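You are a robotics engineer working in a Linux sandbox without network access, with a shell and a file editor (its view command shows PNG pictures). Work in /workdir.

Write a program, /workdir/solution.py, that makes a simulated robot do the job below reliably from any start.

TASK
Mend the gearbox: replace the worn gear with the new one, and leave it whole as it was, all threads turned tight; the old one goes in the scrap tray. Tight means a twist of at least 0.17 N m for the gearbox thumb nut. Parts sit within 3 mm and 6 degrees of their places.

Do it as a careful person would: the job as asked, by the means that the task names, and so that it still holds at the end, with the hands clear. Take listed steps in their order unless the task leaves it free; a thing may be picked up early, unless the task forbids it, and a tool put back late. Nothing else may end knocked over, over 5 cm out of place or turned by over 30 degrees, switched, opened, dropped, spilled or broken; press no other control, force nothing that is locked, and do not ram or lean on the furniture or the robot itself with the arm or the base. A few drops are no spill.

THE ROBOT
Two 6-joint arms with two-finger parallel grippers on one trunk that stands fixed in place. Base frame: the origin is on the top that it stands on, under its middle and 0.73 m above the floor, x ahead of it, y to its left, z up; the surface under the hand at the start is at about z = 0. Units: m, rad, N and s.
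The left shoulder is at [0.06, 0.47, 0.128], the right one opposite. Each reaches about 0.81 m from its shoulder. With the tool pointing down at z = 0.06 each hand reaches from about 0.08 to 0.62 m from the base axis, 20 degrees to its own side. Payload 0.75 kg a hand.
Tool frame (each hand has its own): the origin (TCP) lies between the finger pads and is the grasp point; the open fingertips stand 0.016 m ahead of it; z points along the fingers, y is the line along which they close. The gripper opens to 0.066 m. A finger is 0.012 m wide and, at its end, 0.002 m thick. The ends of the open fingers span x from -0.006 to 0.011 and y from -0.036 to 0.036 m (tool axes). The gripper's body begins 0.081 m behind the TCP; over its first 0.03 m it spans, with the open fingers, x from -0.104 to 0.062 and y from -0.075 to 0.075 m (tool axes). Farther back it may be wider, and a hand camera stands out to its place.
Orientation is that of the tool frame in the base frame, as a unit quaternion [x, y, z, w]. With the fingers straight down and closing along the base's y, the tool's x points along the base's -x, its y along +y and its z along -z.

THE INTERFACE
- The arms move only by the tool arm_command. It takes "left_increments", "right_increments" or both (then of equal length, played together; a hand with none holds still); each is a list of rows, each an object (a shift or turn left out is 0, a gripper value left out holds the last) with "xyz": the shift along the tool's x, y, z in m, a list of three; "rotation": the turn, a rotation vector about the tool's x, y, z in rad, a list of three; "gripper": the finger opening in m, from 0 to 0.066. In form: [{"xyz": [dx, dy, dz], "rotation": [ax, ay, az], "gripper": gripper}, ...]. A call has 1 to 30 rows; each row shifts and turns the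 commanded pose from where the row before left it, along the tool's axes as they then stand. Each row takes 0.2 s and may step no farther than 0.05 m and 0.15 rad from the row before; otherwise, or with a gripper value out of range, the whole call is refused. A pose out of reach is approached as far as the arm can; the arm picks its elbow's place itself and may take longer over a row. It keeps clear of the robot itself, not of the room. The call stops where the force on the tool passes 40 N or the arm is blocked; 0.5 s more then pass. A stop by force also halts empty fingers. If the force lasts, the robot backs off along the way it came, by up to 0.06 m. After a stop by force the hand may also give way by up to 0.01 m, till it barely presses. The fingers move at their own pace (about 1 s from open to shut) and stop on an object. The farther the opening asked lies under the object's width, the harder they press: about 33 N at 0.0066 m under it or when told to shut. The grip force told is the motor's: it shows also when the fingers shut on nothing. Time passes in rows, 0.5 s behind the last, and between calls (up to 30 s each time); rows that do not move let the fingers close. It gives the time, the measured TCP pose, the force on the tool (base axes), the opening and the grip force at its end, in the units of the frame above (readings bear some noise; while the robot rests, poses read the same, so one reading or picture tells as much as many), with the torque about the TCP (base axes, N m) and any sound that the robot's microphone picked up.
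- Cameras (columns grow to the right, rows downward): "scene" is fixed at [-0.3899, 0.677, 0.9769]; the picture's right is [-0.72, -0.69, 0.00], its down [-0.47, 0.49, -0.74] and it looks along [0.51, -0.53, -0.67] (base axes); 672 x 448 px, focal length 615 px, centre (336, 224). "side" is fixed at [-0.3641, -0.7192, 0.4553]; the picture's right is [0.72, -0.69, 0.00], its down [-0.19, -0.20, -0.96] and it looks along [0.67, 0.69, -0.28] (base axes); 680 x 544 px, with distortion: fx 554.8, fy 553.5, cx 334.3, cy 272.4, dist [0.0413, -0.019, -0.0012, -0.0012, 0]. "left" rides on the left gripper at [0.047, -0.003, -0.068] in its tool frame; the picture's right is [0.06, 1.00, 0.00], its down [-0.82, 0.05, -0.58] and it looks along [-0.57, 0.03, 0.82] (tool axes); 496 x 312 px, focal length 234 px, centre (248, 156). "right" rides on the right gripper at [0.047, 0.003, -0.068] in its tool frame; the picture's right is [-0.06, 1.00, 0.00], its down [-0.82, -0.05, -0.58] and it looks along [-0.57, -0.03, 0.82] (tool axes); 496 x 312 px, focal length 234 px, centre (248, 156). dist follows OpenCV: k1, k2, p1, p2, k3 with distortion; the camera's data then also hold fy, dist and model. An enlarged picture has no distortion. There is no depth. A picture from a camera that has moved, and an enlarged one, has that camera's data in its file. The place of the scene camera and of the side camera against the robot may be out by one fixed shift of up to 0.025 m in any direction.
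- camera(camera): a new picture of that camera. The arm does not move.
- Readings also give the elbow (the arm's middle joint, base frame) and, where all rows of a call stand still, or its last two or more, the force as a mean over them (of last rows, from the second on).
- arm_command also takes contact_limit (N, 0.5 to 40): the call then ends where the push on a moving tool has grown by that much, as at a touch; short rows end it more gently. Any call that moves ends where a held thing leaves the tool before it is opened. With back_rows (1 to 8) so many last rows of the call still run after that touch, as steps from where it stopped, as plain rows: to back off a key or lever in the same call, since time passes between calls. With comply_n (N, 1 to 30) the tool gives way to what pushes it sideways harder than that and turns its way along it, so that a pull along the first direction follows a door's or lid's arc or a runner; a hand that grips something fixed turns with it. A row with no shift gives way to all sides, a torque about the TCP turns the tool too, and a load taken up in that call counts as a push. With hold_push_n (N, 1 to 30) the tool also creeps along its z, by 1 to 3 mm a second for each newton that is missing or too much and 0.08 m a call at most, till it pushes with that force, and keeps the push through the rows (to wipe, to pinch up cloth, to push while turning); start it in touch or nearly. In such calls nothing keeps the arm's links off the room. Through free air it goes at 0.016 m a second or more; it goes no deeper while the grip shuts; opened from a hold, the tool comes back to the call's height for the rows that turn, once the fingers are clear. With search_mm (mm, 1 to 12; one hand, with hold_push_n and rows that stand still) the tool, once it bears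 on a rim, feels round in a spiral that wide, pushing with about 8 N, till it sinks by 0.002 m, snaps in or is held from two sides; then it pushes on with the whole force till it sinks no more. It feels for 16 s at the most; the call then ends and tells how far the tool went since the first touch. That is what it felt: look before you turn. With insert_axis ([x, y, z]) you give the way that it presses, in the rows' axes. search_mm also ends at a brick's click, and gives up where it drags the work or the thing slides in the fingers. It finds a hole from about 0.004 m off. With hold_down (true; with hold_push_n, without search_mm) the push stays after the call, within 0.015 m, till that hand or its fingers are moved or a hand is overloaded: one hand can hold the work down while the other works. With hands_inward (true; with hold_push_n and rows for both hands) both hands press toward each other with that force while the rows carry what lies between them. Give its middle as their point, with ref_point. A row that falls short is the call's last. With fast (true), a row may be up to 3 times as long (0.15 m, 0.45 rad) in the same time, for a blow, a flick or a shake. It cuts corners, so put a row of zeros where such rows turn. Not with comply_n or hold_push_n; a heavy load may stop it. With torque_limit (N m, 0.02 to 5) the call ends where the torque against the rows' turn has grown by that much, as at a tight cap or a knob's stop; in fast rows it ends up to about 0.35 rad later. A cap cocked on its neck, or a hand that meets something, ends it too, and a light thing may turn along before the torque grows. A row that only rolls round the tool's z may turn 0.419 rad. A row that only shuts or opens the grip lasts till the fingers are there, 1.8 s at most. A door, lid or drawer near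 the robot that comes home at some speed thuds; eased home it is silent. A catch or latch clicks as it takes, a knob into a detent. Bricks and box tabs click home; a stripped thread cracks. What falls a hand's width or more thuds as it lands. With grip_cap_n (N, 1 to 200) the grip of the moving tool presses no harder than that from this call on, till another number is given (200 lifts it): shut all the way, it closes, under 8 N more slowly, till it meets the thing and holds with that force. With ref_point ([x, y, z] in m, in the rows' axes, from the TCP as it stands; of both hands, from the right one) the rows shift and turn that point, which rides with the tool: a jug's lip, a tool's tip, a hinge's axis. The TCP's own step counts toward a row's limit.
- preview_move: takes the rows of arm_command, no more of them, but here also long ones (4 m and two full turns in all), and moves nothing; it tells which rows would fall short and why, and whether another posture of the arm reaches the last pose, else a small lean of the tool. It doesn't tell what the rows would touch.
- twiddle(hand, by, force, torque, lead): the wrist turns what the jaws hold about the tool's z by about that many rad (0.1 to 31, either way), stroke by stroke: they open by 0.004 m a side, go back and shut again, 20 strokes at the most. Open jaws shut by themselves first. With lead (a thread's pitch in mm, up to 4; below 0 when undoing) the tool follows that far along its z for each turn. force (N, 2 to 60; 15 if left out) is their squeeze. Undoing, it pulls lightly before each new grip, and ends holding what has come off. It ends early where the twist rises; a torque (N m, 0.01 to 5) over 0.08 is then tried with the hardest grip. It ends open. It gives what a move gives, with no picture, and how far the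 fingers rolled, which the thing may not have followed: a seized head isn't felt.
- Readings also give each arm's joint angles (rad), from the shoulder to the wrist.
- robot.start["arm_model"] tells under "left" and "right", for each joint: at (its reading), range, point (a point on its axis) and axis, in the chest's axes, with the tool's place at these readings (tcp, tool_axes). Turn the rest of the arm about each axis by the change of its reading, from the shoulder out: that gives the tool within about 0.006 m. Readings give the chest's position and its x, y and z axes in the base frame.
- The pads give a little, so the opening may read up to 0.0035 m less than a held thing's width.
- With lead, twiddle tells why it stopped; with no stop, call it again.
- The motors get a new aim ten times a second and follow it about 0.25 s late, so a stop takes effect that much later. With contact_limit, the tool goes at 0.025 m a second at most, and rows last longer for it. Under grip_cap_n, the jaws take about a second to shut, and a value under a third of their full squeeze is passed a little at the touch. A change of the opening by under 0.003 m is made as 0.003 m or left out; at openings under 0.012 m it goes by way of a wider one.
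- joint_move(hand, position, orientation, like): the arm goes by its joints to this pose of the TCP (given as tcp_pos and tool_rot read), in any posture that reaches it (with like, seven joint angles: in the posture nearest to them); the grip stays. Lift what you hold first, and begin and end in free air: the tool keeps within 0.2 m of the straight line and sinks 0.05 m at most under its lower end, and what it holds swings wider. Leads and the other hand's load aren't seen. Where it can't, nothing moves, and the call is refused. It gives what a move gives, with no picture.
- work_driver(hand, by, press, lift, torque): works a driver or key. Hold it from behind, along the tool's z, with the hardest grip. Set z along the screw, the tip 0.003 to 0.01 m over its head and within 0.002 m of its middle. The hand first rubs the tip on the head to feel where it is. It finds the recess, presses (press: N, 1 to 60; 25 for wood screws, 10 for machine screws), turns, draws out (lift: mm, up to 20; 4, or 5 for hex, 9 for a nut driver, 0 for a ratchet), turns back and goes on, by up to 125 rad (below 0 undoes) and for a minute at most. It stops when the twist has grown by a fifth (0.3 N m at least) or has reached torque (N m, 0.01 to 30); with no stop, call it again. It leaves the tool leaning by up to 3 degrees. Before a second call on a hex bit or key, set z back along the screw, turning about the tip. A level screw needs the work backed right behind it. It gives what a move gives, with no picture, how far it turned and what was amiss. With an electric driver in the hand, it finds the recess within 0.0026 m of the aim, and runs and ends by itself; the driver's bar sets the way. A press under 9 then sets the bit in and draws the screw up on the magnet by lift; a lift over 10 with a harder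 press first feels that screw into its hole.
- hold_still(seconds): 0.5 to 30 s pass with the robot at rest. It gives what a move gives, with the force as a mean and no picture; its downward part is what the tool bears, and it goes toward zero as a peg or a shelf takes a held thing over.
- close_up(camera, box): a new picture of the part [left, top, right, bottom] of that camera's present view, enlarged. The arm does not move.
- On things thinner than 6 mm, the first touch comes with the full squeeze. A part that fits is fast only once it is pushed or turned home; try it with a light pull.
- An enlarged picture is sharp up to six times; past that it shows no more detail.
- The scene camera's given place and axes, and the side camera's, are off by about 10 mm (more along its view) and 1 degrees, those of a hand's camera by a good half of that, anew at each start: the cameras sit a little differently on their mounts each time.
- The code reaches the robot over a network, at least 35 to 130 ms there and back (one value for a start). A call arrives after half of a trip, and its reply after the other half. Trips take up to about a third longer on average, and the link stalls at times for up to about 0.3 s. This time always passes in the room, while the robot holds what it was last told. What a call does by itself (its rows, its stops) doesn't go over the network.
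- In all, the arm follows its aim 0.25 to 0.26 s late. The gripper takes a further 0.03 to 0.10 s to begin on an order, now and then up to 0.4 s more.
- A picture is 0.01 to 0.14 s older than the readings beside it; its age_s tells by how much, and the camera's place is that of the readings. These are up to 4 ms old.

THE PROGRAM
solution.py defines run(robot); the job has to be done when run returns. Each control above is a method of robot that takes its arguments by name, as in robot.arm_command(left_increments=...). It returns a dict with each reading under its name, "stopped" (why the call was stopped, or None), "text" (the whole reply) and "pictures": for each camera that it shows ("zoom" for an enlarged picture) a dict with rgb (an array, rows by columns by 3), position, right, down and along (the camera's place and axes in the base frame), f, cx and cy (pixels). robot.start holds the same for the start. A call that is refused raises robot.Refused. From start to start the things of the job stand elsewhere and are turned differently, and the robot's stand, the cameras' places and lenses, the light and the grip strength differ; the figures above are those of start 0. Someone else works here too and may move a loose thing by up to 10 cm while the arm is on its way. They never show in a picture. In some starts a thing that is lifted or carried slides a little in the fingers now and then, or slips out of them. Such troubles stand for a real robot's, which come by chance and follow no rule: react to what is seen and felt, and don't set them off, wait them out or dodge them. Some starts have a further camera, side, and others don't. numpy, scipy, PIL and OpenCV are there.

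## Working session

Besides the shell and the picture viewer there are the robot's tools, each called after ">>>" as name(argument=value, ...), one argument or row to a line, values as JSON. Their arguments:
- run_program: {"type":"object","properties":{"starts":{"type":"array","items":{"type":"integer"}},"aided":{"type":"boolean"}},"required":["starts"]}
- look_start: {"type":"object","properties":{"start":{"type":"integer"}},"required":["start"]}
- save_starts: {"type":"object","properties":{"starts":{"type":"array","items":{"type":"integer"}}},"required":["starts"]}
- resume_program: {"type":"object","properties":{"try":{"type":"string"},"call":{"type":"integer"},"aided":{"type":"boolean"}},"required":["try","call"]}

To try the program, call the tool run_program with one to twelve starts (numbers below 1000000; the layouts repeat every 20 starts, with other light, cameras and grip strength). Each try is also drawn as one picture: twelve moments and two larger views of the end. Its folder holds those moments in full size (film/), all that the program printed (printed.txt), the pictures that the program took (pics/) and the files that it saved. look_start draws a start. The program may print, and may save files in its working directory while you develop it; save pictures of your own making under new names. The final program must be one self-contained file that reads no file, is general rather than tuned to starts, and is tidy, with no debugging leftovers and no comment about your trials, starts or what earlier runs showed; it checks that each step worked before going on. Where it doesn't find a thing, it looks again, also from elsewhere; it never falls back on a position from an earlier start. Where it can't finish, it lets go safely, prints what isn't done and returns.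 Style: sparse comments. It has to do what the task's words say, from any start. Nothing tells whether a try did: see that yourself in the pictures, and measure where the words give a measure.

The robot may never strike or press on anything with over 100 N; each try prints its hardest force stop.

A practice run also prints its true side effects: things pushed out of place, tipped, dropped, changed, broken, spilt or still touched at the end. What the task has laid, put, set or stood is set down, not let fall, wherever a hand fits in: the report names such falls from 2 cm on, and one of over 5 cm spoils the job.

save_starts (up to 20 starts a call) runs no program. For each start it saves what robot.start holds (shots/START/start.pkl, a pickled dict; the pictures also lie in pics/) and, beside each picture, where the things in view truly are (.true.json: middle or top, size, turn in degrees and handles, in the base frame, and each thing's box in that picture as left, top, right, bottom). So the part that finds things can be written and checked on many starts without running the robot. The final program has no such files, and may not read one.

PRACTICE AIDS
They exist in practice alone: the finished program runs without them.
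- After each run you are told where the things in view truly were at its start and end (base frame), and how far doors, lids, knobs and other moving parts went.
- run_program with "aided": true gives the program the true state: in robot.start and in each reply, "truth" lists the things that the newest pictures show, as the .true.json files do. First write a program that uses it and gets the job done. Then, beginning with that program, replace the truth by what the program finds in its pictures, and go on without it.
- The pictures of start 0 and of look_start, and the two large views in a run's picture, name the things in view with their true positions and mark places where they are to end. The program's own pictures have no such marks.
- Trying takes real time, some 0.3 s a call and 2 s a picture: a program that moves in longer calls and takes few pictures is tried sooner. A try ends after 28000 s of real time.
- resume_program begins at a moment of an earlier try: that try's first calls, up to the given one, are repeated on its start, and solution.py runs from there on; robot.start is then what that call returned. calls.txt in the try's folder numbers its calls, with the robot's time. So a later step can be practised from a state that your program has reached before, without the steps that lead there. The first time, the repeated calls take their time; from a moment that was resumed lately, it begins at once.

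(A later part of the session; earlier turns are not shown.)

```bash
cd /workdir; cat dev/arm.py
```

```text
from vis import *
from devlog import note
from scipy.linalg import block_diag
#<
JOINTS = [0, 1, 3, 4, 5, 6]
PLAY = np.array([3, 16, 7, 5, 7, 5]) * 1e-3
STRETCH = 0.6
UP = np.array([0, 0, 1.0])


class Trouble(Exception):
    """A step went wrong and may be tried again."""


def downward(yaw):
    """Fingers down; the hand camera looks toward the heading yaw."""
    return turn([0, 0, yaw]) @ np.diag([-1.0, 1, -1])


def miss(A, B):
    """Shift and turn from pose A to pose B, in the outer axes."""
    return np.r_[B[:3, 3] - A[:3, 3], Rotation.from_matrix(B[:3, :3] @ A[:3, :3].T).as_rotvec()]


def shifted(T, x):
    return pose(T[:3, 3] + x[:3], turn(x[3:]) @ T[:3, :3] if len(x) > 3 else T[:3, :3])


def raised(T, by):
    return shifted(T, UP * by)


def hand_points(opening):
    """Points on the outside of the fingers, the camera and the gripper's body, in the tool frame."""
    fingers = [(x, side * (opening / 2 + 0.002 + 0.385 * h), 0.0145 - h) for h in np.arange(0, 0.09, 0.012)
               for x in (-0.003 - 0.31 * h, 0.002, 0.008 + 0.22 * h) for side in (-1, 1)]
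    camera = [(x, y, -0.05) for x in (0.03, 0.055, 0.08) for y in (-0.025, 0, 0.025)]
    body = [(x, y, -0.081) for x in (-0.104, -0.02, 0.062) for y in (-0.075, 0, 0.075)]
    return np.array(fingers + camera + body)


class Chain:
    def __init__(self, model, chest):
        self.tool = chest @ pose(model["tcp"], Rotation.from_matrix(np.array(model["tool_axes"]).T).as_matrix())
        axes = np.array(model["axis"])[JOINTS] @ chest[:3, :3].T
        self.sense = np.r_[np.ones(5), -np.sign(axes[5] @ self.tool[:3, 2])]
        self.axes = axes * (self.sense / np.linalg.norm(axes, axis=1))[:, None]
        self.zero = np.array(model["at"])[JOINTS] * self.sense
        self.range = np.array(model["range"])[JOINTS]
        self.points = apply(chest, np.array(model["point"])[JOINTS])

    def forward(self, q):
        T, points, axes = np.eye(4), [], []
        for point, axis, R in zip(self.points, self.axes, turn(self.axes * (q - self.zero)[:, None])):
            points.append(apply(T, point))
            axes.append(T[:3, :3] @ axis)
            T = T @ pose(point - R @ point, R)
        T = T @ self.tool
        return T, np.vstack([np.cross(axes, T[:3, 3] - np.array(points)).T, np.array(axes).T])

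    def solve(self, goal, q):
        for _ in range(40):
            T, J = self.forward(q)
            e = miss(T, goal)
            if np.abs(e).max() < 1e-6:
                break
            dq = np.linalg.solve(J.T @ J + 1e-5 * np.eye(6), J.T @ e)
            q = np.clip(q + dq / max(1, np.abs(dq).max() / 0.3), self.range[:, 0] + 0.03, self.range[:, 1] - 0.03)
        return q


class Friction:
    """Learns where each joint's aim rests, and how far it has to lead before the joint slides."""

    def __init__(self):
        self.rest, self.play = np.zeros(6), PLAY.copy()
        self.cov = np.array([np.diag([4e-3, 0.3 * p]) ** 2 for p in PLAY])

    def doubt(self, amount):
        self.cov[:, 0, 0] += np.square(amount)

    def learn(self, way, lag, travel):
        self.doubt(4e-4 + 0.01 * np.minimum(travel, 0.5))
        self.cov[:, 1, 1] += (PLAY * (0.02 + 0.3 * np.minimum(travel, 0.5))) ** 2
        for j in np.flatnonzero(way):
            h = np.array([1, way[j]])
            gain = self.cov[j] @ h / (h @ self.cov[j] @ h + (8e-4 + 0.03 * min(travel[j], 0.05)) ** 2)
            change = gain * (lag[j] - self.rest[j] - way[j] * self.play[j])
            self.rest[j] += change[0]
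            self.play[j] = np.clip(self.play[j] + change[1], 0.2 * PLAY[j], 3 * PLAY[j])
            self.cov[j] -= np.outer(gain, h @ self.cov[j])


class Arm:
    """One arm. Poses given to it and told by it are true ones, in the base frame."""

    def __init__(self, robot, side):
        self.robot, self.side = robot, side
        start = robot.start
        self.chain = Chain(start["arm_model"][side], pose(start["chest position"], np.array(start["chest axes"]).T))
        self.shoulder = self.chain.points[1]
        self.friction, self.bias = Friction(), np.zeros(12)
        self.take(start)
        self.aim = self.q.copy()
        self.lens = View(start["pictures"][side])
        self.told_mount = inv(self.lens.told) @ self.reading
        self.fingers, self.mount, self.sureness = self.told_mount, self.told_mount, 0
        self.last_look, self.rolled, self.parked = self.q, False, False

    def see_fingers(self):
        """Sees where the fingers truly are before the hand's camera."""
        shots = []
        for width in (0.03, 0.066):
            self.grip(width)
            shots.append((self.picture(), self.width))
        X, share = find_fingers(shots, self.told_mount)
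        note("FINGERS", self.side, round(share, 2), np.round(gap(self.told_mount, X)[:3] * 1e3, 1))
        if share > self.sureness:
            if not self.sureness or np.linalg.norm(gap(self.fingers, X)[:3]) > 2 * MM:
                self.fingers = self.mount = X
            self.sureness = share

    def cover(self):
        return finger_cover(self.fingers, self.width)

    def take(self, reply):
        s = self.side
        self.reply, self.clock = reply, reply["clock"]
        self.width, self.force = reply[s + "_width"], np.array(reply[s + "_contact_force"])
        self.reading = pose(reply[s + "_tcp_pos"], Rotation.from_quat(reply[s + "_tool_rot"]).as_matrix())
        self.q = self.chain.solve(self.reading, np.array(reply[s + "_joint angles"])[JOINTS] * self.chain.sense)

    def error(self, q):
        """How far the hand truly is from its reading."""
        return self.chain.forward(q)[1] @ self.bias[:6] + self.bias[6:]

    def here(self):
        return shifted(self.reading, self.error(self.q))

    def eye(self):
        return self.here() @ inv(self.mount)

    def heading(self):
        R = self.here()
        return np.arctan2(-R[1, 0], -R[0, 0])

    def slack(self, T):
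        """How much farther the arm could stretch with the hand at T."""
        wrist = apply(shifted(T, -self.error(self.q)), apply(inv(self.chain.tool), self.chain.points[4]))
        return STRETCH - np.linalg.norm(wrist - self.shoulder)

    def within_reach(self, T):
        inward = (self.shoulder - T[:3, 3]) * [1, 1, 0]
        return shifted(T, inward / np.linalg.norm(inward) * 1.3 * max(0.003 - self.slack(T), 0))

    def joints_for(self, goal, q=None):
        q = self.q if q is None else q
        for _ in range(2):
            q = self.chain.solve(shifted(goal, -self.error(q)), q)
        return q

    def rows(self, aims):
        """Turns joint aims into rows of tool steps."""
        rows, last = [], self.chain.forward(self.aim)[0]
        for q in aims:
            T = self.chain.forward(q)[0]
            x = gap(last, T)
            n = int(max(np.linalg.norm(x[:3]) / 0.049, np.linalg.norm(x[3:]) / 0.149)) + 1
            for k in range(n):
                xyz = turn(-x[3:] * k / n) @ x[:3] / n
                rows.append({"xyz": np.round(xyz, 6).tolist(), "rotation": np.round(x[3:] / n, 6).tolist()})
            last = T
        self.aim = np.array(aims[-1])
        return rows

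    def roll_rows(self, by, most=0.41):
        """Rows that turn the wrist by so much, anticlockwise seen from behind the hand."""
        n = int(abs(by) / most) + 1
        self.aim[5] += by
        return [{"rotation": [0, 0, -by / n]} for _ in range(n)]

    def roll_to(self, angle, width=None, pace=0.41, **options):
        """Sets the fingers, then turns the wrist. Tells whether it got there without a stop on torque."""
        grip = [] if width is None else [{"gripper": float(width)}]
        return self.play(grip + self.roll_rows(angle - self.aim[5], pace), **options)

    def play(self, rows, **options):
        self.parked = False
        for i in range(0, len(rows), 30):
            try:
                self.take(self.robot.arm_command(**{self.side + "_increments": rows[i:i + 30]}, **options))
            except self.robot.Refused as refusal:
                self.aim = self.q + self.friction.rest
                raise Trouble(str(refusal))
            why = self.reply["stopped"]
            if why:
                note("    STOP", self.clock, why)
                self.aim = self.q.copy()
                self.friction.rest[:] = 0
                self.friction.doubt(2 * PLAY)
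                if options and "torque" in why:
                    return False
                raise Trouble(why.split(";")[0])
        return True

    def follow(self, path, width=None, free=True):
        """Leads the joints along a path, taking up each one's friction play, and then eases off."""
        friction = self.friction
        aims, last, way, run = [], self.q, np.zeros(6), np.zeros(6)
        for q in path:
            going = np.abs(q - last) > 5e-4
            run = np.where(going & (np.sign(q - last) != way), 0, run) + going * np.abs(q - last)
            way = np.where(going, np.sign(q - last), way)
            last = np.where(going, q, last)
            aims.append(last + friction.rest + way * friction.play)
        rows = self.rows(aims + [aims[-1], last + friction.rest])
        if width is not None:
            rows[0]["gripper"] = float(width)
        self.play(rows)
        note("    went", self.clock, len(rows), np.round((last - path[0]) * 1e3, 1), "short", np.round((last - self.q) * 1e3, 1), "rest", np.round(friction.rest * 1e3, 1), "play", np.round(friction.play * 1e3, 1))
        if free:
            friction.learn(way, aims[-1] - self.q, run)

    def line(self, goal, pace=0.03, start=None, q=None):
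        """Joint path of a straight move that starts and ends softly."""
        A = self.here() if start is None else start
        q = self.q if q is None else q
        x = miss(A, goal)
        a, b = miss(self.chain.forward(q)[0], A), self.error(self.joints_for(goal, q))
        n = int(np.ceil(1.25 * max(np.linalg.norm(x[:3]) / pace, np.linalg.norm(x[3:]) / 0.14, 1e-6)))
        path = []
        for t in np.arange(1, n + 1) / n:
            t = 0.3 * t + 0.7 * t * t * (3 - 2 * t)
            T = shifted(shifted(A, t * x), -(a + t * (b - a)))
            last, q = q, self.chain.solve(T, q)
            if np.abs(miss(self.chain.forward(q)[0], T)).max() > 0.01 or np.abs(q - last).max() > 0.5:
                raise Trouble("the arm can't go that way")
            path.append(q)
        return path

    def move(self, *goals, pace=0.03, **options):
        path, start = [], None
        for goal in goals:
            if self.slack(goal) < -0.005:
                raise Trouble("a place is out of reach")
            path += self.line(goal, pace, start, path[-1] if path else None)
            start = goal
        self.follow(path, **options)

    def settle(self, goal, point=(0, 0, 0), side=0.4 * MM, height=1.2 * MM, lean=0.5 * DEG):
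        """Creeps until a point of the tool is at its place, moving as few joints as possible."""
        goal, lever = goal @ pose(point), goal[:3, :3] @ point
        scale = 1 / np.array([side, side, height, lean, lean, lean])
        for attempt in range(14):
            e = miss(self.here() @ pose(point), goal) * scale
            note("    settle", self.side, np.round(e / scale / ([MM] * 3 + [DEG] * 3), 1))
            if max(np.hypot(e[0], e[1]), abs(e[2]), np.hypot(e[3], e[4]), abs(e[5])) < 1 + 0.02 * attempt ** 2:
                return
            J = self.chain.forward(self.q)[1]
            J = np.vstack([J[:3] + np.cross(J[3:].T, lever).T, J[3:]]) * scale[:, None]
            options = []
            for code in range(1, 64):
                used = (code >> np.arange(6)) & 1 > 0
                dq = np.zeros(6)
                dq[used] = np.linalg.lstsq(J[:, used], e, rcond=None)[0]
                options.append((((J @ dq - e) ** 2).sum() + ((J * 8e-4)[:, used] ** 2).sum(), code, dq))
            dq = min(options)[2]
            self.follow([self.q + dq / max(1, np.abs(dq).max() / 0.1)])
        raise Trouble("the hand does not get to its place")

    def grip(self, width):
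        self.play([{"gripper": float(width)}])

    def picture(self):
        return View(self.robot.camera(camera=self.side)["pictures"][self.side])

    def close_up(self, point, zoom):
        """An enlarged picture round a point of the camera's frame."""
        half = self.lens.size / 2 / min(zoom, 6)
        middle = np.clip(self.lens.project(point), half, self.lens.size - half)
        box = [int(round(b)) for b in np.r_[middle - half, middle + half]]
        return View(self.robot.close_up(camera=self.side, box=box)["pictures"]["zoom"])


class Survey:
    """A Kalman filter for the gearbox's place, each arm's reading error and its camera's mount."""

    def __init__(self, arms):
        self.case, self.arms = None, arms
        one = [np.eye(6) * 0.012 ** 2, spread(6, 6, 5, 2.5, 2.5, 2.5), spread(2.5, 1.2, 0.05, 0.4, 0.4, 0.02)]
        self.cov = block_diag(np.zeros((3, 3)), *one, *one)

    def restart(self, case):
        self.case = case
        self.cov[:3], self.cov[:, :3] = 0, 0
        self.stir(12 * MM, 2.5 * DEG)

    def stir(self, shift, twist):
        self.cov[:3, :3] += np.diag([shift, shift, twist]) ** 2

    def slot(self, arm):
        return 3 + 18 * self.arms.index(arm)

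    def doubt(self, arm, cov):
        i = self.slot(arm) + 6
        self.cov[i:i + 6, i:i + 6] += cov

    def effect(self, arm):
        """How the state's errors show in the hand's pose as seen against the gearbox."""
        T, J = arm.here(), arm.chain.forward(arm.q)[1]
        d, i = T[:3, 3] - self.case[:3, 3], self.slot(arm)
        H = np.zeros((6, len(self.cov)))
        H[[0, 1, 5, 0, 1], [0, 1, 2, 2, 2]] = -1, -1, -1, d[1], -d[0]
        H[:, i:i + 18] = np.c_[J, np.eye(6), -np.kron(np.eye(2), T[:3, :3])]
        return H

    def expect(self, arm):
        """The gearbox's pose in the camera's frame, and its covariance."""
        travel = np.abs(arm.q - arm.last_look) @ [0.3, 0.3, 0.2, 0.1, 0.1, 0.01]
        arm.last_look = arm.q
        self.doubt(arm, spread(1, 1, 1, .35, .35, .35) * (0.02 + travel / 0.1))
        T, H = arm.here(), self.effect(arm)
        H = np.kron(np.eye(2), T[:3, :3].T) @ H
        return arm.mount @ inv(T) @ self.case, moved(H @ self.cov @ H.T, inv(T) @ self.case)

    def learn(self, arm, X, cov):
        T, H = self.case @ inv(X) @ arm.mount, self.effect(arm)
        A = np.kron(np.eye(2), T[:3, :3])
        noise = A @ moved(cov, inv(self.case) @ T) @ A.T + spread(.1, .1, .1, .05, .05, .05)
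        gain = self.cov @ H.T @ np.linalg.inv(H @ self.cov @ H.T + noise)
        x = gain @ miss(arm.here(), T)
        self.cov -= gain @ H @ self.cov
        self.cov = (self.cov + self.cov.T) / 2
        self.case = shifted(self.case, np.array([x[0], x[1], 0, 0, 0, x[2]]))
        for each in self.arms:
            i = self.slot(each)
            each.bias = each.bias + x[i:i + 12]
            each.mount = each.mount @ step(x[i + 12:i + 18])
```

```bash
cd /workdir; cat dev/vis.py; cat dev/kit.py
```

```text
import numpy as np
import cv2
from scipy.spatial.transform import Rotation
#<
MM = 1e-3
DEG = np.pi / 180


def pose(p=(0, 0, 0), R=None):
    T = np.eye(4)
    T[:3, 3] = p
    if R is not None:
        T[:3, :3] = R
    return T


def turn(v):
    return Rotation.from_rotvec(v).as_matrix()


def spin(angle):
    return pose(R=turn([0, 0, angle]))


def align(a, b):
    """The least turn that takes direction a to direction b."""
    axis = np.cross(a, b)
    return turn(axis / max(np.linalg.norm(axis), 1e-9) * np.arctan2(np.linalg.norm(axis), np.dot(a, b)))


def tilt(T):
    return np.arccos(np.clip(T[2, 2], -1, 1))


def apart(a, b):
    """Level distance."""
    return np.linalg.norm(np.asarray(a)[..., :2] - np.asarray(b)[..., :2], axis=-1)


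def inv(T):
    return pose(-T[:3, :3].T @ T[:3, 3], T[:3, :3].T)


def apply(T, P):
    return np.asarray(P) @ T[:3, :3].T + T[:3, 3]


def step(x):
    return pose(x[:3], turn(x[3:]))


def gap(A, B):
    """The step that leads from pose A to pose B, in A's axes."""
    D = inv(A) @ B
    return np.r_[D[:3, 3], Rotation.from_matrix(D[:3, :3]).as_rotvec()]


def spread(*sigma):
    """Covariance from mm (three) and degrees (three)."""
    return np.diag((np.array(sigma, float) * ([MM] * 3 + [DEG] * 3)) ** 2)


def moved(cov, T):
    """A step's covariance, told in the frame that stands at T in the old one."""
    R, p = T[:3, :3].T, T[:3, 3]
    A = np.block([[R, R @ np.cross(p, np.eye(3))], [np.zeros((3, 3)), R]])
    return A @ cov @ A.T


def strokes(a, b, pitch):
    """Points and directions along the segments a-b."""
    a, b = np.atleast_2d(a), np.atleast_2d(b)
    length = np.linalg.norm(b - a, axis=1)
    n = np.maximum(1, np.round(length / pitch)).astype(int)
    i = np.repeat(np.arange(len(a)), n)
    t = (np.arange(len(i)) - np.repeat(np.cumsum(n) - n, n) + 0.5) / n[i]
    return np.c_[a[i] + t[:, None] * (b - a)[i], (b - a)[i] / length[i, None]]


def level(xy, z):
    return np.c_[xy, np.full(len(xy), z)]


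def circle(r, n, at=(0, 0)):
    a = np.arange(n) * 2 * np.pi / n
    return np.c_[np.cos(a), np.sin(a)] * r + at


class Prism:
    """An upright convex solid. With pitch None it only hides things."""

    def __init__(self, outline, z0, z1, pitch=2 * MM, foot=True):
        self.xy, self.z0, self.z1 = np.array(outline, float), z0, z1
        self.pitch, self.foot = pitch, foot
        side = np.roll(self.xy, -1, 0) - self.xy
        self.normal = np.c_[side[:, 1], -side[:, 0]] / np.linalg.norm(side, axis=1)[:, None]
        self.offset = (self.normal * self.xy).sum(1)

    def edges(self, eye):
        if self.pitch is None:
            return np.zeros((0, 6))
        a, b = self.xy, np.roll(self.xy, -1, 0)
        front = self.normal @ eye[:2] > self.offset
        sharp = (self.normal * np.roll(self.normal, 1, 0)).sum(1) < 0.5
        up = (front != np.roll(front, 1)) | (front & sharp)
        out = [strokes(level(a, self.z1), level(b, self.z1), self.pitch),
               strokes(level(a[up], self.z0), level(a[up], self.z1), self.pitch)]
        if self.foot:
            out.append(strokes(level(a[front], self.z0), level(b[front], self.z0), self.pitch))
        return np.vstack(out)

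    def hides(self, P, eye, margin):
        d = eye - P
        N = np.vstack([level(self.normal, 0), [0, 0, 1], [0, 0, -1]])
        room = np.r_[self.offset, self.z1, -self.z0] + margin - P @ N.T
        rate = d @ N.T
        t = room / np.where(np.abs(rate) < 1e-9, 1e-9, rate)
        enter = np.where(rate < 0, t, 0).max(1)
        return np.maximum(enter, 0.004) < np.where(rate > -1e-9, t, 1).min(1)

    def distance(self, P):
        beside = (P[..., :2] @ self.normal.T - self.offset).max(-1)
        return np.hypot(np.maximum(beside, 0), np.maximum(np.maximum(P[..., 2] - self.z1, self.z0 - P[..., 2]), 0))


class Ring:
    """A level circle drawn on a surface."""

    def __init__(self, r, z, at=(0, 0), n=20):
        xy = circle(r / np.cos(np.pi / n), n, at)
        self.samples = strokes(level(xy, z), level(np.roll(xy, -1, 0), z), 1.0)

    def edges(self, eye):
        return self.samples

    def hides(self, P, eye, margin):
        return np.zeros(len(P), bool)


class Teeth(Ring):
    """A level toothed outline. A tooth's half widths at root and tip are given as parts of the pitch."""

    def __init__(self, count, z, root, tip, widths=(0.36, 0.13), every=1):
        a = (np.arange(count)[:, None] + [-widths[0], -widths[1], widths[1], widths[0]]).ravel() * 2 * np.pi / count
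        P = level(np.c_[np.cos(a), np.sin(a)] * np.tile([root, tip, tip, root], count)[:, None], z)
        self.samples = strokes(P, np.roll(P, -1, 0), 1.0)[::every]


class Placed:
    """Solids that stand at a pose of their own. If not drawn, they only hide things."""

    def __init__(self, T, solids, drawn=True):
        self.T, self.back, self.solids, self.drawn = T, inv(T), solids, drawn

    def edges(self, eye):
        if not self.drawn:
            return np.zeros((0, 6))
        E = outline(self.solids, apply(self.back, eye))
        return np.c_[apply(self.T, E[:, :3]), E[:, 3:] @ self.T[:3, :3].T]

    def hides(self, P, eye, margin):
        P, eye = apply(self.back, P), apply(self.back, eye)
        return np.any([s.hides(P, eye, margin if self.drawn else 1.5 * MM) for s in self.solids], 0)

    def distance(self, P):
        P = apply(self.back, P)
        return np.min([s.distance(P) for s in self.solids if hasattr(s, "distance")], 0)


def outline(solids, eye):
    """The edge samples of a thing that can be seen from eye."""
    parts = [s.edges(eye) for s in solids]
    E = np.vstack(parts)
    owner = np.repeat(np.arange(len(solids)), [len(p) for p in parts])
    seen = np.ones(len(E), bool)
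    for i, s in enumerate(solids):
        seen &= ~(s.hides(E[:, :3], eye, -0.1 * MM) & (owner != i))
    return E[seen]


class View:
    """One picture, with its camera's data and its edges."""

    def __init__(self, picture):
        self.rgb = picture["rgb"]
        self.f = picture["f"]
        self.centre = np.array([picture["cx"], picture["cy"]]) - 0.5
        self.told = pose(picture["position"], Rotation.from_matrix(
            np.array([picture["right"], picture["down"], picture["along"]]).T).as_matrix())
        self.size = np.array(self.rgb.shape[1::-1])
        self.img = cv2.GaussianBlur(self.rgb.astype(np.float32), (0, 0), 0.7)
        gx = cv2.Sobel(self.img, cv2.CV_32F, 1, 0) / 8
        gy = cv2.Sobel(self.img, cv2.CV_32F, 0, 1) / 8
        xx, yy, xy = (gx * gx).sum(2), (gy * gy).sum(2), (gx * gy).sum(2)
        self.grain = max(float(np.sqrt(np.percentile(xx + yy, 40))), 0.5)
        self.floor = 2 * self.grain + 0.04 * cv2.blur(self.img.mean(2), (7, 7))
        self.field = np.dstack([xx - yy, 2 * xy]) / (xx + yy + 4 * self.floor ** 2)[..., None]
        self.blurred, self.tints = {}, {}

    def project(self, P):
        return P[..., :2] / np.maximum(P[..., 2:], 1e-3) * self.f + self.centre

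    def inside(self, uv, border=2):
        return ((uv > border) & (uv < self.size - 1 - border)).all(-1)

    def sample(self, image, uv):
        flat = uv.reshape(-1, uv.shape[-2], 2).astype(np.float32)
        out = cv2.remap(image, flat, None, cv2.INTER_LINEAR, borderMode=cv2.BORDER_REPLICATE)
        return out.reshape(uv.shape[:-1] + image.shape[2:])

    def draw(self, X, E):
        """Pixel, unit normal and the normal shift per pose step of each edge sample."""
        P, T = apply(X, E[:, :3]), E[:, 3:6] @ X[:3, :3].T
        z = np.maximum(P[:, 2:], 1e-3)
        t = T[:, :2] - P[:, :2] / z * T[:, 2:]
        n = np.c_[-t[:, 1], t[:, 0]] / np.maximum(np.linalg.norm(t, axis=1), 1e-9)[:, None]
        g = np.c_[n, -(n * P[:, :2] / z).sum(1)] * self.f / z @ X[:3, :3]
        return self.project(P), n, np.c_[g, np.cross(E[:, :3], g)]

    def agreement(self, uv, n, blur):
        if blur not in self.blurred:
            self.blurred[blur] = cv2.GaussianBlur(self.field, (0, 0), blur) * np.float32(np.hypot(1, blur / 1.5))
        F = self.sample(self.blurred[blur], uv)
        nx, ny = n[..., 0], n[..., 1]
        return (F[..., 0] * (nx * nx - ny * ny) + F[..., 1] * 2 * nx * ny) * self.inside(uv, 0)

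    def tint(self, name):
        """How well each pixel has the named colour, from 0 to 1."""
        if name not in self.tints:
            r, g, b = np.log(self.img + 8).transpose(2, 0, 1)
            shade = np.log(cv2.blur(self.img[..., 1], (101, 101)) + 8) - g
            grey = np.minimum(0.45 - (r - b), 0.45 - (b - r)) / 0.2
            value = {"blue": (b - r - 0.2) / 0.3, "red": (r - g - 0.5) / 0.3, "yellow": (g - b - 0.7) / 0.3,
                     "brown": 1 - grey, "grey": grey, "white": np.minimum(grey, (0.4 - shade) / 0.3),
                     "dark": (shade - 0.15) / 0.4, "black": np.minimum(grey + 0.5, (shade - 0.15) / 0.4)}[name]
            self.tints[name] = np.clip(value, 0, 1)
        return self.tints[name]

    def candidates(self, uv, n, reach):
        """Offsets along the normals at which edges lie, and how sure each one is."""
        s = np.arange(-reach - 2, reach + 3)
        line = uv[:, None] + s[None, :, None] * n[:, None]
        t = np.c_[n[:, 1], -n[:, 0]][:, None]
        profile = sum(self.sample(self.img, line + k * t) for k in (-1, 0, 1)) / 3
        g = np.linalg.norm(profile[:, 2:] - profile[:, :-2], axis=2) / 2
        a, b, c = g[:, :-2], g[:, 1:-1], g[:, 2:]
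        peak = (b >= a) & (b > c) & self.inside(line[:, 2:-2])
        where = s[2:-2] + np.clip(0.5 * (a - c) / np.minimum(a - 2 * b + c, -1e-6), -0.5, 0.5)
        sure = b ** 2 / (b ** 2 + self.sample(self.floor, line[:, 2:-2]) ** 2 * 2)
        aligned = np.clip(self.agreement(line[:, 2:-2].swapaxes(0, 1), n, 0.7).T * 2, 0, 1)
        return where, peak * sure * aligned


def visible(view, X, shape, cover):
    """A shape's edge samples in the picture. cover(P) tells which points of the camera's frame other things hide."""
    E = outline(shape, inv(X)[:3, 3])
    P = apply(X, E[:, :3])
    keep = (P[:, 2] > 0.02) & view.inside(view.project(P))
    if cover is not None:
        keep[keep] = ~cover(P[keep])
    return E[keep]


def search(view, X, shape, cov, cover=None, keep=4):
    """Likely poses near X, found by drawing ever narrower random guesses."""
    rng = np.random.default_rng(0)
    E = visible(view, X, shape, cover)
    if len(E) < 10:
        return [X]
    E = E[::max(1, len(E) // 250)]
    _, n, J = view.draw(X, E)
    root = np.linalg.cholesky(cov)
    width = np.sqrt(((J @ root) ** 2).sum(1).mean())
    pool = rng.normal(size=(4000, 6)) * 1.2
    for k in range(5):
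        blur = float(np.clip(np.round(width / 3 / 1.7 ** k), 1, 8))
        x = pool @ root.T
        P = np.einsum("kij,nj->kni", turn(x[:, 3:]), E[:, :3]) + x[:, None, :3]
        score = view.agreement(view.project(apply(X, P)), n, blur).mean(1) - 0.004 * (pool ** 2).sum(1)
        best = pool[np.argsort(-score)[:40]]
        pool = np.vstack([best, np.repeat(best, 30, 0) + rng.normal(size=(1200, 6)) * 0.3 / 1.5 ** k])
    found = []
    for b in best:
        if all(np.abs(J @ root @ (b - o)).mean() > 1 for o in found):
            found.append(b)
    return [X @ step(root @ b) for b in found[:keep]]


class Fit:
    def __init__(self, X, cov, hits, count):
        self.X, self.cov, self.hits, self.count, self.share = X, cov, hits, count, hits / max(count, 1)


def refine(view, shape, cover, X, prior, cov):
    """Fits a thing's pose in the camera frame to the picture's edges."""
    weight = np.linalg.inv(cov)
    for width in (3, 2, 1.2, 0.8):
        E = visible(view, X, shape, cover)
        if not len(E):
            return Fit(prior, cov, 0, 0)
        uv, n, J = view.draw(X, E)
        D, W = view.candidates(uv, n, int(2.5 * width) + 1)
        x, off = np.zeros(6), gap(X, prior)
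        trust = 0.5 / width ** 2
        for _ in range(6):
            p = W * np.exp(-0.5 * ((D - (J @ x)[:, None]) / width) ** 2)
            p /= p.sum(1, keepdims=True) + 0.2
            H = trust * (J * p.sum(1)[:, None]).T @ J + weight
            x = np.linalg.solve(H, trust * J.T @ (p * D).sum(1) + weight @ off)
        X = X @ step(x)
    hits = (W * np.exp(-0.5 * ((D - (J @ x)[:, None]) / 0.7) ** 2)).max(1).sum()
    return Fit(X, np.linalg.inv(H), hits, len(J))


def locate(view, shape, prior, cov, cover=None, rough=None, twists=(0,)):
    weight = np.linalg.inv(cov)
    guesses = [prior] + search(view, prior, rough or shape, cov, cover)
    fits = [refine(view, shape, cover, X @ spin(a), prior, cov) for X in guesses for a in twists]
    return max(fits, key=lambda f: f.hits - gap(prior, f.X) @ weight @ gap(prior, f.X))


def colouring(view, X, patches):
    """How well the (colour, points, weight) patches of a thing match the picture, for each of many poses."""
    score = 0
    for name, points, weight in patches:
        uv = view.project(points @ X[:, :3, :3].swapaxes(1, 2) + X[:, None, :3, 3])
        score = score + weight * (view.sample(view.tint(name), uv) * view.inside(uv, 0)).mean(1)
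    return score


def sweep(view, eye, places, patches, shape=None, blur=1, cover=None, keep=4):
    """Those of many poses at which a thing's colours and upper edges match best, with their scores."""
    X = inv(eye) @ places
    shown = (X[:, 2, 3] > 0.03) & view.inside(view.project(X[:, :3, 3]))
    if cover is not None:
        shown[shown] = ~cover(X[shown, :3, 3])
    places, X = places[shown], X[shown]
    score = np.zeros(len(X))
    for i in range(0, len(X), 8000):
        Y = X[i:i + 8000]
        score[i:i + 8000] = colouring(view, Y, patches)
        if shape:
            E = outline(shape, np.array([0, 0, 1.0]))
            E = E[::max(1, len(E) // 60)]
            a, b = (view.project(P @ Y[:, :3, :3].swapaxes(1, 2) + Y[:, None, :3, 3])
                    for P in (E[:, :3], E[:, :3] + MM * E[:, 3:]))
            n = (b - a)[..., ::-1] * [-1, 1] / (np.linalg.norm(b - a, axis=2)[..., None] + 1e-9)
            score[i:i + 8000] += 1.5 * view.agreement(a, n, blur).mean(1)
    found = []
    while len(found) < keep and len(score):
        i = np.argmax(score)
        found.append((places[i], score[i]))
        others = apart(places[:, :3, 3], places[i, :3, 3]) > 0.02
        places, score = places[others], score[others]
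    return found


def scatter(centre, radius, pitch, yaws=(0,)):
    """Upright poses on a level grid round a point."""
    g = np.arange(-radius, radius + pitch / 2, pitch)
    x, y = (a.ravel() for a in np.meshgrid(g, g))
    xy = np.c_[x, y][np.hypot(x, y) <= radius]
    T = np.repeat([spin(a) for a in yaws], len(xy), 0)
    T[:, :3, 3] = np.tile(level(xy, 0) + centre, (len(yaws), 1))
    return T


FINGER = np.array([[18.87, 17.78, -28], [9.58, 1.46, 14.49], [9.58, -0.08, 14.49],
                   [-0.37, -0.08, 14.49], [-12.19, 2.68, -24]]) * MM


def finger_lines(width):
    return [(FINGER + [0, width / 2, 0]) * [1, side, 1] for side in (-1, 1)]


class Fingers(Ring):
    def __init__(self, width):
        self.samples = np.vstack([strokes(F[:-1], F[1:], 1.2 * MM) for F in finger_lines(width)])


def find_fingers(shots, told):
    """The tool's pose before its camera, and how well it fits, from a (view, opening) pair each for narrow and wide."""
    cov = moved(spread(6, 6, 11, .5, .5, .5), told)
    shots = [(view, [Fingers(width)]) for view, width in shots]
    guesses = [X for view, shape in shots for X in search(view, told, shape, cov, keep=6)]
    best = told, 0
    for X in guesses:
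        narrow, wide = (refine(view, shape, None, X, told, cov) for view, shape in shots)
        share = (narrow.share + wide.share) / 2 - max(np.linalg.norm(gap(narrow.X, wide.X)[:3]) - 3 * MM, 0) / 0.02
        if share > best[1]:
            best = wide.X, share
    return best


def finger_cover(tool_in_camera, width):
    """Tells which points of the camera frame lie behind a finger or just beside it."""
    scale, half = 200, 260
    mask = np.zeros((2 * half, 2 * half), np.uint8)
    for side, F in zip((-1, 1), finger_lines(width)):
        P = apply(tool_in_camera, F)
        uv = P[:, :2] / P[:, 2:]
        far = uv[4] + 3 * (uv[4] - uv[3])
        shoulder = uv[0] + 0.3 * (uv[0] - uv[1])
        polygon = np.vstack([uv, far, far + [3 * side, 0], shoulder + [3 * side, 0], shoulder])
        cv2.fillPoly(mask, [np.round(polygon * scale + half).astype(np.int32)], 1)
    mask[half + int(0.62 * scale):] = 1
    mask = cv2.dilate(mask, np.ones((5, 5), np.uint8))

    def cover(P):
        ij = np.clip(np.round(P[:, :2] / P[:, 2:] * scale + half), 0, 2 * half - 1).astype(int)
        return mask[ij[:, 1], ij[:, 0]] > 0
    return cover


def rounded(hx, hy, r, n=4):
    a = np.linspace(0, np.pi / 2, n)
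    return np.vstack([np.c_[np.cos(a + k * np.pi / 2), np.sin(a + k * np.pi / 2)] * r + np.array(s) * [hx - r, hy - r]
                      for k, s in enumerate([(1, 1), (-1, 1), (-1, -1), (1, -1)])])


def oblong(x0, x1, y0, y1):
    return [(x0, y0), (x1, y0), (x1, y1), (x0, y1)]
from vis import *
#<
BOARD = 0.009
STUD, SHAFT = 0.088, 0.036
CASE_TOP, POST_TOP, SHAFT_TOP, BRIDGE_TOP, STUD_TOP = 0.0432, 0.073, 0.078, 0.081, 0.088
THREAD, PITCH = 6.05 * MM, 1 * MM


def patch(x0, x1, y0, y1, z, nx=2, ny=4):
    return np.array([(x, y, z) for x in np.linspace(x0, x1, nx) for y in np.linspace(y0, y1, ny)])


def dots(r, z, n=8):
    return level(circle(r, n), z)


CASE = [Prism(oblong(-.0395, .0395, -.1035, .1035), BOARD, CASE_TOP, 3 * MM, foot=False)]
CASE += [Ring(.0026, .0448, (a * .031, b * .095), 8) for a in (-1, 1) for b in (-1, 1)]
CASE += [Prism(circle(.0069, 32, (0, y)), CASE_TOP, POST_TOP) for y in (-STUD, STUD)]
CASE += [Prism(circle(.003, 16, (0, y)), CASE_TOP, .077, 1.5 * MM, foot=False) for y in (-SHAFT, 0, SHAFT)]
CASE += [Ring(.002, SHAFT_TOP, (0, y), 10) for y in (-SHAFT, 0, SHAFT)]
MOTOR = Placed(pose((0, .066, .027), turn([0, np.pi / 2, 0])), [Prism(circle(.012, 24), .04, .09, foot=False)])
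OUTPUT_GEAR = Prism(circle(.027, 16, (0, -SHAFT)), CASE_TOP, .052, None)
CASE_COLOURS = [("blue", patch(-.033, .033, -.095, .095, CASE_TOP, 2, 8), 0.6),
                ("blue", np.vstack([patch(-.039, .039, -.09, .09, .025, 2, 4), patch(-.03, .03, -.103, .103, .025, 3, 2)]), 0.6),
                ("blue", patch(-.004, .004, -.07, .07, BRIDGE_TOP, 2, 4), -0.15),
                ("blue", np.vstack([patch(-.056, .056, -.09, .09, .03, 2, 5), patch(-.03, .03, -.125, .125, .03, 3, 2)]), -0.5),
                ("brown", patch(-.09, .09, -.14, .14, BOARD, 2, 5), 0.2)]
# The gearbox with its shafts and studs, and the leaflet that leans back behind the board.
BULK = [CASE[0], Prism(oblong(-.027, .027, -.065, .075), CASE_TOP, .062), Prism(oblong(-.008, .008, -.1, .1), 0, STUD_TOP),
        MOTOR, Placed(pose((.2, 0, 0), turn([0, 35 * DEG, 0])), [Prism(oblong(0, .05, -.26, .26), 0, .35)])]
BOARD_SPAN = np.array([[-.114, -.2245], [.184, .2245]])
POLE = [Prism(circle(.055, 12), 0, .1), Prism(circle(.03, 12), 0, 1)]


class Part:
    """A loose thing. Its frame lies in the middle of its underside."""

    def __init__(self, name, solids, colours, seat=None, rise=0.0, grip=0.0, width=0.0, teeth=0, exact=None, rough=None):
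        self.name, self.solids, self.colours = name, solids, colours
        self.grip, self.width, self.teeth, self.rise = grip, width, teeth, rise
        self.exact, self.rough = exact or solids, rough or solids
        self.rim = solids[0].xy
        self.radius = np.linalg.norm(self.rim, axis=1).max()
        self.round = np.linalg.norm(self.rim, axis=1).min() > 0.95 * self.radius and len(self.rim) > 16
        self.top = max(s.z1 for s in solids if isinstance(s, Prism))
        self.seat = None if seat is None else pose(seat)
        self.mounted, self.height = seat is not None, 0.0
        self.pose, self.lost = None, False


def wheel(count, z, rest):
    """The tooth count and the exact and the rough look of a gear wheel of module 1 mm."""
    return [count] + [[Teeth(count, z, (count / 2 - 1.3) * MM, (count / 2 + 1.05) * MM, every=k)] + rest for k in (1, 2)]


def nut(y):
    solids = [Prism(circle(.012, 32), .0064, .0164, 1.5 * MM), Prism(circle(.0068, 32), 0, .0064, 1.5 * MM)]
    colours = [("black", np.vstack([dots(.003, .017, 3), dots(.008, .017)]), 1), ("black", dots(.024, .005, 12), -1)]
    exact = [Prism(circle(.01093, 48), .0158, .017, 1.5 * MM, foot=False), Prism(circle(.0119, 24), .0066, .0158, None)]
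    exact += [Teeth(24, z, .01196, .01238, (.27, .11)) for z in (.0066, .0164)]
    return Part("thumb nut", solids, colours, (0, y, BRIDGE_TOP), STUD_TOP - BRIDGE_TOP, .0185, .024, 24, exact)


def bridge():
    solids = [Prism(rounded(.01405, .1, .008), 0, .008, 3 * MM)]
    solids += [Ring(.0033, .008, (0, y), 12) for y in (-STUD, -SHAFT, 0, SHAFT, STUD)]
    colours = [("grey", patch(-.008, .008, -.092, .092, .008, 2, 8), 1), ("grey", patch(-.026, .026, -.09, .09, 0, 2, 6), -0.6),
               ("grey", patch(-.005, .005, -.112, .112, 0, 2, 2), -0.2)]
    return Part("bridge", solids, colours, (0, 0, POST_TOP), STUD_TOP - POST_TOP, .0153, .028)


def middle_gear():
    rest = [Prism(circle(.008, 24), .019, .029), Ring(.0032, .029, n=16)]
    solids = [Prism(circle(.026, 32), .010, .019, 5 * MM), Prism(circle(.01, 16), 0, .010, None)] + rest
    colours = [("red", np.vstack([dots(.013, .019), dots(.022, .019, 12)]), 1), ("red", dots(.038, .012, 12), -1)]
    return Part("middle gear", solids, colours, (0, 0, CASE_TOP), SHAFT_TOP - CASE_TOP, .035, .016, *wheel(52, .019, rest))


def first_gear(name, colour):
    bore = Ring(.0032, .019, n=16)
    solids = [Prism(circle(.022, 32), 0, .009, 4 * MM), Prism(circle(.010, 20), .009, .019, 3 * MM), bore]
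    colours = [(colour, np.vstack([dots(.0065, .019), dots(.017, .009)]), 0.6), ("dark", dots(.001, .019, 3), 0.4),
               ("dark", dots(.0065, .019), -0.4)]
    rest = [Prism(circle(.011, 20), .009, .019, None), bore]
    return Part(name, solids, colours, (0, SHAFT, CASE_TOP), SHAFT_TOP - CASE_TOP, .0255, .019, *wheel(44, .009, rest))


def scrap_tray():
    solids = [Prism(rounded(.0543, .0418, .0094), .002, .0222, 3 * MM)]
    colours = [("yellow", patch(-.047, .047, -.035, .035, .018, 5, 4), 1), ("yellow", patch(-.066, .066, -.04, .04, .015, 2, 3), -0.5),
               ("yellow", patch(-.05, .05, -.054, .054, .015, 4, 2), -0.5)]
    return Part("scrap tray", solids, colours)


def spot_gearbox(view, eye, shape, cover=None):
    """The gearbox's pose from one picture, and how well it fits. Its front faces the robot."""
    places = scatter(np.array([0.3, 0, 0]), 0.42, 0.012, np.arange(-84, 90, 12) * DEG)
    fits = [locate(view, shape + [MOTOR], inv(eye) @ T, spread(9, 9, 9, 2, 2, 6), cover)
            for T, score in sweep(view, eye, places, CASE_COLOURS, cover=cover, keep=2) if score > 0.35]
    if not fits:
        return None, 0
    best = max(fits, key=lambda f: f.hits)
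    T = eye @ best.X
    middle, origin = apply(T, [0, 0, 0.05]), eye[:3, 3]
    middle = origin + (middle - origin) * (origin[2] - 0.05) / (origin[2] - middle[2])
    return pose((middle[0], middle[1], 0)) @ spin(np.arctan2(T[1, 0], T[0, 0])), best.share
```

```bash
cd /workdir; ls runs | tail -15; grep -v -E "went|settle" runs/026_start130/log.txt | cut -c1-220 | sed -n 75,150p; cat dev/devlog.py dev/build.py dev/harness.py
```

```text
025_start151
025_start152
025_start153
026_start125
026_start127
026_start128
026_start130
026_start131
026_start132
026_start135
026_start136
026_start139
026_start140
026_start142
026_start143
 see  124_thumb r 248.2 0.61 118 col 1.00 moved [-0.8 -0.7 -0.4  0.1  0.3  0. ] at [ 323.7 -117.    10.2] tilt 0.4 [([0.236, 0.123, 0.018], 0), ([0.327, -0.114, 0.018], 0)]
=== STEP 3 take off the bridge call 124 clock 248.2 real 509
 look 127 l 257.2 0.74 205 surprise [-0.3 -0.9 -0.1 -0.1 -0.7  0.5] at [  0.1  17.8 132.3] G [320.8  32.3   0.6] m [ 1.1  0.1  0.3 -0.2]
 look 129 l 259.8 0.71 188 surprise [ 0.  -0.  -0.5 -0.2  0.2 -0.1] at [-1.2 17.6 91.7] G [321.   32.7   0.4] m [ 1.1  0.2  0.4 -0.2]
GRIP bridge 265.5 0.0273 [-0.4 -0.1 -1.3 -9.7  6.3  3.1]
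    STOP 270.2 stopped in row 5 (left hand): the held thing left the tool; the commanded pose is now the measured one
TROUBLE 270.2 stopped in row 5 (left hand): the held thing left the tool
candidates bridge [([0.497, 0.033], 0.88), ([0.176, -0.088], 0.87), ([0.498, -0.037], 0.84)]
 look 141 l 279.1 0.37 101 surprise [ 2.4  1.3 -0.7  0.9  1.8  0.2] at [ 97.8  77.6 178.2] G [321.1  32.6   0.4] m [ 1.1  0.2  0.3 -0.2]
candidates bridge [([0.372, 0.017], 0.72), ([0.295, -0.081], 0.7), ([0.372, -0.011], 0.61)]
 look 143 l 282.4 0.37 146 surprise [-5.8 -3.1 -4.6  0.2 -3.1  0.8] at [-14.7 122.7 179.6] G [321.8  32.2   0.2] m [ 1.2  0.2  0.4 -0.2]
candidates bridge [([0.463, 0.269], 0.81), ([0.484, 0.269], 0.78), ([0.442, 0.269], 0.75)]
 see  143_bridge l 282.4 0.37 84 col 0.88 moved [ 2.7 10.9 26.6  4.9 -0.  -1.8] at [471.  278.1 -17.4] tilt 5.0 [([0.326, 0.035, 0.077], 0)]
=== STEP 4 take off the middle gear call 143 clock 282.4 real 563
 look 145 l 287.2 0.35 105 surprise [-0.2  1.4  3.4 -0.1  0.1 -0.3] at [ -0.   -0.8 122.7] G [321.8  32.6  -0.1] m [ 1.2  0.2  0.4 -0.2]
TROUBLE 287.2 the gearbox is not where it was
scene gearbox [0.294 0.025] 0.28751144415979496
hand gearbox [0.322  0.0352] 0.3153034279099124
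hand gearbox [0.3165 0.0355] 0.2810085324838934
hand gearbox [ 0.5247 -0.0437] 0.18909173049768332
hand gearbox None 0
hand gearbox [0.3245 0.038 ] 0.2922792336831827
hand gearbox [0.3158 0.0376] 0.2611043563387127
hand gearbox None 0
hand gearbox None 0
hand gearbox [ 0.451  -0.0484] 0.1018739491623118
hand gearbox None 0
hand gearbox [0.3182 0.0384] 0.32134570775467725
hand gearbox [0.3085 0.0311] 0.2843474725999072
hand gearbox [0.3189 0.0383] 0.44660575125237745
 look 190 r 393.8 0.44 156 surprise [ 2.2 10.3 -1.6 -1.   1.   0.5] at [  89.4 -323.2  180.7] G [318.9  38.3   0.1] m [1.2 0.  0.2 0.1]
 look 193 l 404.5 0.35 104 surprise [-1.3 -0.8  3.5 -0.3  0.2 -0.5] at [ -1.4   0.3 119.4] G [320.2  31.3  -0.2] m [ 1.2  0.2  0.4 -0.2]
TROUBLE 404.5 the gearbox is not where it was
scene gearbox [0.294 0.023] 0.2914643609136481
hand gearbox [0.321  0.0343] 0.35206174867838935
hand gearbox [0.3167 0.0367] 0.26827488143990635
hand gearbox [ 0.5879 -0.0251] 0.22968638733369393
hand gearbox None 0
hand gearbox [0.3171 0.0239] 0.3044394521118803
hand gearbox [0.3165 0.0377] 0.2745509491915084
hand gearbox None 0
hand gearbox None 0
hand gearbox None 0
hand gearbox None 0
hand gearbox [0.3194 0.0367] 0.2743687418767117
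hand gearbox [0.3083 0.0328] 0.28826386232077567
hand gearbox [0.3205 0.0283] 0.43633905818052793
 look 238 r 510.9 0.41 172 surprise [ 2.9 -5.3 -4.8  1.1  0.4  0.2] at [  84.7 -313.3  182.1] G [320.5  28.3   0.2] m [1.2 0.  0.2 0.1]
 look 241 l 521.6 0.34 102 surprise [-1.9  2.   3.2 -0.3  0.1 -0.3] at [ -3.5   1.2 121.3] G [319.7  32.8  -0.2] m [ 1.2  0.2  0.4 -0.2]
TROUBLE 521.6 the gearbox is not where it was
scene gearbox [0.298  0.0425] 0.2569222195282682
hand gearbox [0.3211 0.0343] 0.33047452011122747
hand gearbox [0.3165 0.0353] 0.28608549171474557
hand gearbox [ 0.52   -0.0473] 0.1869966180029165
hand gearbox None 0
hand gearbox [0.3197 0.0314] 0.2562152508421337
hand gearbox [0.3172 0.0357] 0.2691176072446291
hand gearbox None 0
hand gearbox None 0
hand gearbox None 0
hand gearbox None 0
hand gearbox [0.3187 0.0367] 0.30452756537122466
hand gearbox [0.3087 0.032 ] 0.2857082015418164
hand gearbox [0.3202 0.0319] 0.4042538169957832
 look 286 r 627.1 0.40 158 surprise [ 1.1  0.6 -3.1  0.3  0.5  0.1] at [  87.8 -316.9  180.5] G [320.2  31.9  -0. ] m [1.2 0.  0.2 0.1]
 look 289 l 638.2 0.35 104 surprise [-1.3  1.3  3.5 -0.3  0.1 -0.4] at [ -2.8  -0.4 120.8] G [320.3  32.3  -0.3] m [ 1.2  0.2  0.4 -0.2]
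TROUBLE 638.2 the gearbox is not where it was
scene gearbox [0.2941 0.0213] 0.276232582388382
hand gearbox [0.3209 0.0339] 0.3380622171356911
hand gearbox [0.3162 0.0355] 0.28644883110619734
hand gearbox [ 0.5191 -0.0475] 0.18508944333042326
hand gearbox None 0
hand gearbox [0.3192 0.031 ] 0.2812014238761704
hand gearbox [0.3173 0.0298] 0.26280002389747426
hand gearbox None 0
hand gearbox None 0
"""Dev only: log, overlays, checkpoints."""
import numpy as np, os, pickle, time, cv2
np.set_printoptions(precision=4,suppress=True,linewidth=200)
FILE='log.txt'; COUNT=[0]; U=np.array([1e-3]*3+[np.pi/180]*3); T0=time.time()
def note(*a):
    open(FILE,'a').write(' '.join(str(x) for x in a)+'\n')
def truth_of(job,name):
    return [(o['centre'],o.get('tilt')) for o in getattr(job.robot,'truth',[]) if o['name'].endswith(name) and 'centre' in o]
def show(job,kind,view,fit,prior,part=None,colour=None):
    from vis import visible,gap,apply,inv
    from arm import miss
    arm=job.arm; COUNT[0]+=1
    shape=job.gearbox() if part is None else part.exact
    im=cv2.resize(view.rgb[:,:,::-1],None,fx=1.5,fy=1.5,interpolation=cv2.INTER_CUBIC); im=(255*(im/255.)**.7).astype(np.uint8)
    for X,c in((prior,(255,0,255)),(fit.X,(0,255,0))):
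        E=visible(view,X,shape,arm.cover())
        for u in (view.project(apply(X,E[:,:3]))+.5)*1.5-.5: cv2.circle(im,tuple(np.round(u*8).astype(int)),7 if X is fit.X else 4,c,-1,cv2.LINE_AA,3)
    name='%03d_%s'%(job.robot.n,kind if part is None else part.name.split()[0])
    cv2.putText(im,name+' %.2f'%fit.share,(4,im.shape[0]-8),0,.6,(0,255,255),2)
    os.makedirs('seen',exist_ok=True); cv2.imwrite('seen/%s.jpg'%name,im)
    pickle.dump(dict(n=job.robot.n,kind=kind,part=part and part.name,prior=prior,X=fit.X,eye=arm.eye(),mount=arm.mount,fingers=arm.fingers,width=arm.width,held=job.held is part,case=job.survey.case,side=arm.side),open('seen/all.pkl','ab'))
    if part is None:
        s=miss(arm.here(),job.survey.case@inv(fit.X)@arm.mount)
        note(' look',name[:3],arm.side[0],arm.clock,'%.2f'%fit.share,int(fit.hits),'surprise',np.round(s/U,1),'at',np.round((inv(job.survey.case)@arm.here())[:3,3]*1e3,1),'G',np.round(miss(np.eye(4),job.survey.case)[[0,1,5]]/U[[0,1,5]],1),'m',np.round(gap(arm.fingers,arm.mount)/U,1)[[0,1,3,4]])
    else:
        T=arm.eye()@fit.X
        note(' see ',name,arm.side[0],arm.clock,'%.2f'%fit.share,int(fit.hits),'col %.2f'%colour,'moved',np.round(miss(arm.here()@arm.mount.T@np.eye(4) if 0 else inv(arm.mount)@prior,inv(arm.mount)@fit.X)/U,1),'at',np.round(T[:3,3]*1e3,1),'tilt %.1f'%np.degrees(np.arccos(np.clip(T[2,2],-1,1))),truth_of(job,part.name))
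class Rec:
    def __init__(s,robot,base=0):
        s._r=robot; s.start=robot.start; s.Refused=robot.Refused; s.n=base; s._f=open('rec.pkl','wb'); pickle.dump(('start',{},robot.start,None),s._f); s.tag=None; s.truth=robot.start.get('truth') or []
    def __getattr__(s,n):
        if n.startswith('__'): raise AttributeError(n)
        f=getattr(s._r,n)
        def g(**k):
            r=f(**k); s.n+=1; pickle.dump((n,k,r,s.n),s._f); s._f.flush()
            if r.get('truth'): s.truth=r['truth']
            return r
        return g
def checkpoint(job,index,name=''):
    r=job.robot; job.robot=None
    for a in job.arms: a.robot=None
    pickle.dump((job,r.n),open('cp_%s.pkl'%index,'wb'))
    job.robot=r
    for a in job.arms: a.robot=r
    note('=== STEP',index,name,'call',r.n,'clock',max(a.clock for a in job.arms),'real %.0f'%(time.time()-T0))
def restore(robot,path):
    job,n=pickle.load(open(path,'rb'))
    job.robot=Rec(robot,n)
    for a in job.arms: a.robot=job.robot
    return job
"""python3 dev/build.py final|dev"""
import sys,re,ast
if sys.argv[1]=='dev':
    open('/workdir/solution.py','w').write("import sys\nsys.path.insert(0,'/workdir/dev')\nfrom job import *\nimport job\nfrom devlog import Rec\ndef run(robot):\n    job.run(Rec(robot))\n"); sys.exit()
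HEAD='''"""Mends the gearbox: nuts, bridge and middle gear off, worn gear to the tray, new gear on, all back and tight.

Things are found by fitting models of their edges to the hand cameras' pictures. The gearbox itself serves as
the reference against which each arm's readings are corrected.
"""
import cv2
import numpy as np
from scipy.linalg import block_diag
from scipy.spatial.transform import Rotation
'''
TITLES={'vis':'Geometry and vision','kit':'The things of the job','arm':'The arms','job':'The job'}
out=HEAD
for m,title in TITLES.items():
    s=open(f'/workdir/dev/{m}.py').read().split('#<\n',1)[1]
    L=[l for l in s.split('\n') if not re.match(r'\s*(note|show|checkpoint)\(',l)]
    out+='\n\n# ---- '+title+'\n\n'+'\n'.join(L).strip('\n')+'\n'
tree=ast.parse(out)
assert not re.search(r'\b(note|show|checkpoint|devlog|open)\(',out)
for f in ast.walk(tree):
    if isinstance(f,ast.FunctionDef):
        st={n.id for n in ast.walk(f) if isinstance(n,ast.Name) and isinstance(n.ctx,ast.Store)}|{a.arg for a in f.args.args}
        ld={n.id for n in ast.walk(f) if isinstance(n,ast.Name) and isinstance(n.ctx,ast.Load)}
        if st-ld-{'_','self'}: print('unused in',f.name,st-ld-{'_','self'})
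names=[n.name for n in ast.walk(tree) if isinstance(n,(ast.FunctionDef,ast.ClassDef))]+[t.id for n in tree.body if isinstance(n,ast.Assign) for x in n.targets for t in ast.walk(x) if isinstance(t,ast.Name)]
print('never used:',[n for n in set(names) if len(re.findall(r'\b%s\b'%n,out))<2])
print('long lines:',[i+1 for i,l in enumerate(out.split('\n')) if len(l)>130], 'lines',out.count('\n'))
open(sys.argv[2] if len(sys.argv)>2 else '/workdir/solution.py','w').write(out)
"""Dev harness: recording robot, checkpoints."""
import pickle, os, time
from devlog import note
class Rec:
    def __init__(s,robot,base=0):
        s._r=robot; s.start=robot.start; s.Refused=robot.Refused; s.n=base; s._f=open('rec.pkl','wb'); pickle.dump(('start',{},robot.start,None),s._f); s.tag=None; s.truth={}
    def __getattr__(s,n):
        if n.startswith('__'): raise AttributeError(n)
        f=getattr(s._r,n)
        def g(**k):
            r=f(**k); s.n+=1; pickle.dump((n,k,r,s.tag),s._f); s._f.flush()
            if r.get('truth'): s.truth=r['truth']
            return r
        return g
def checkpoint(job,name):
    r=job.robot
    job.robot=None
    for a in job.arms: a.robot=None
    pickle.dump((job,r.n),open('cp_%s.pkl'%name,'wb'))
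    job.robot=r
    for a in job.arms: a.robot=r
    note('CHECKPOINT',name,'call',r.n,'clock',max(a.clock for a in job.arms),time.strftime('%H:%M:%S'))
def restore(robot,path):
    job,n=pickle.load(open(path,'rb'))
    job.robot=Rec(robot,n)
    for a in job.arms: a.robot=job.robot
    return job
```

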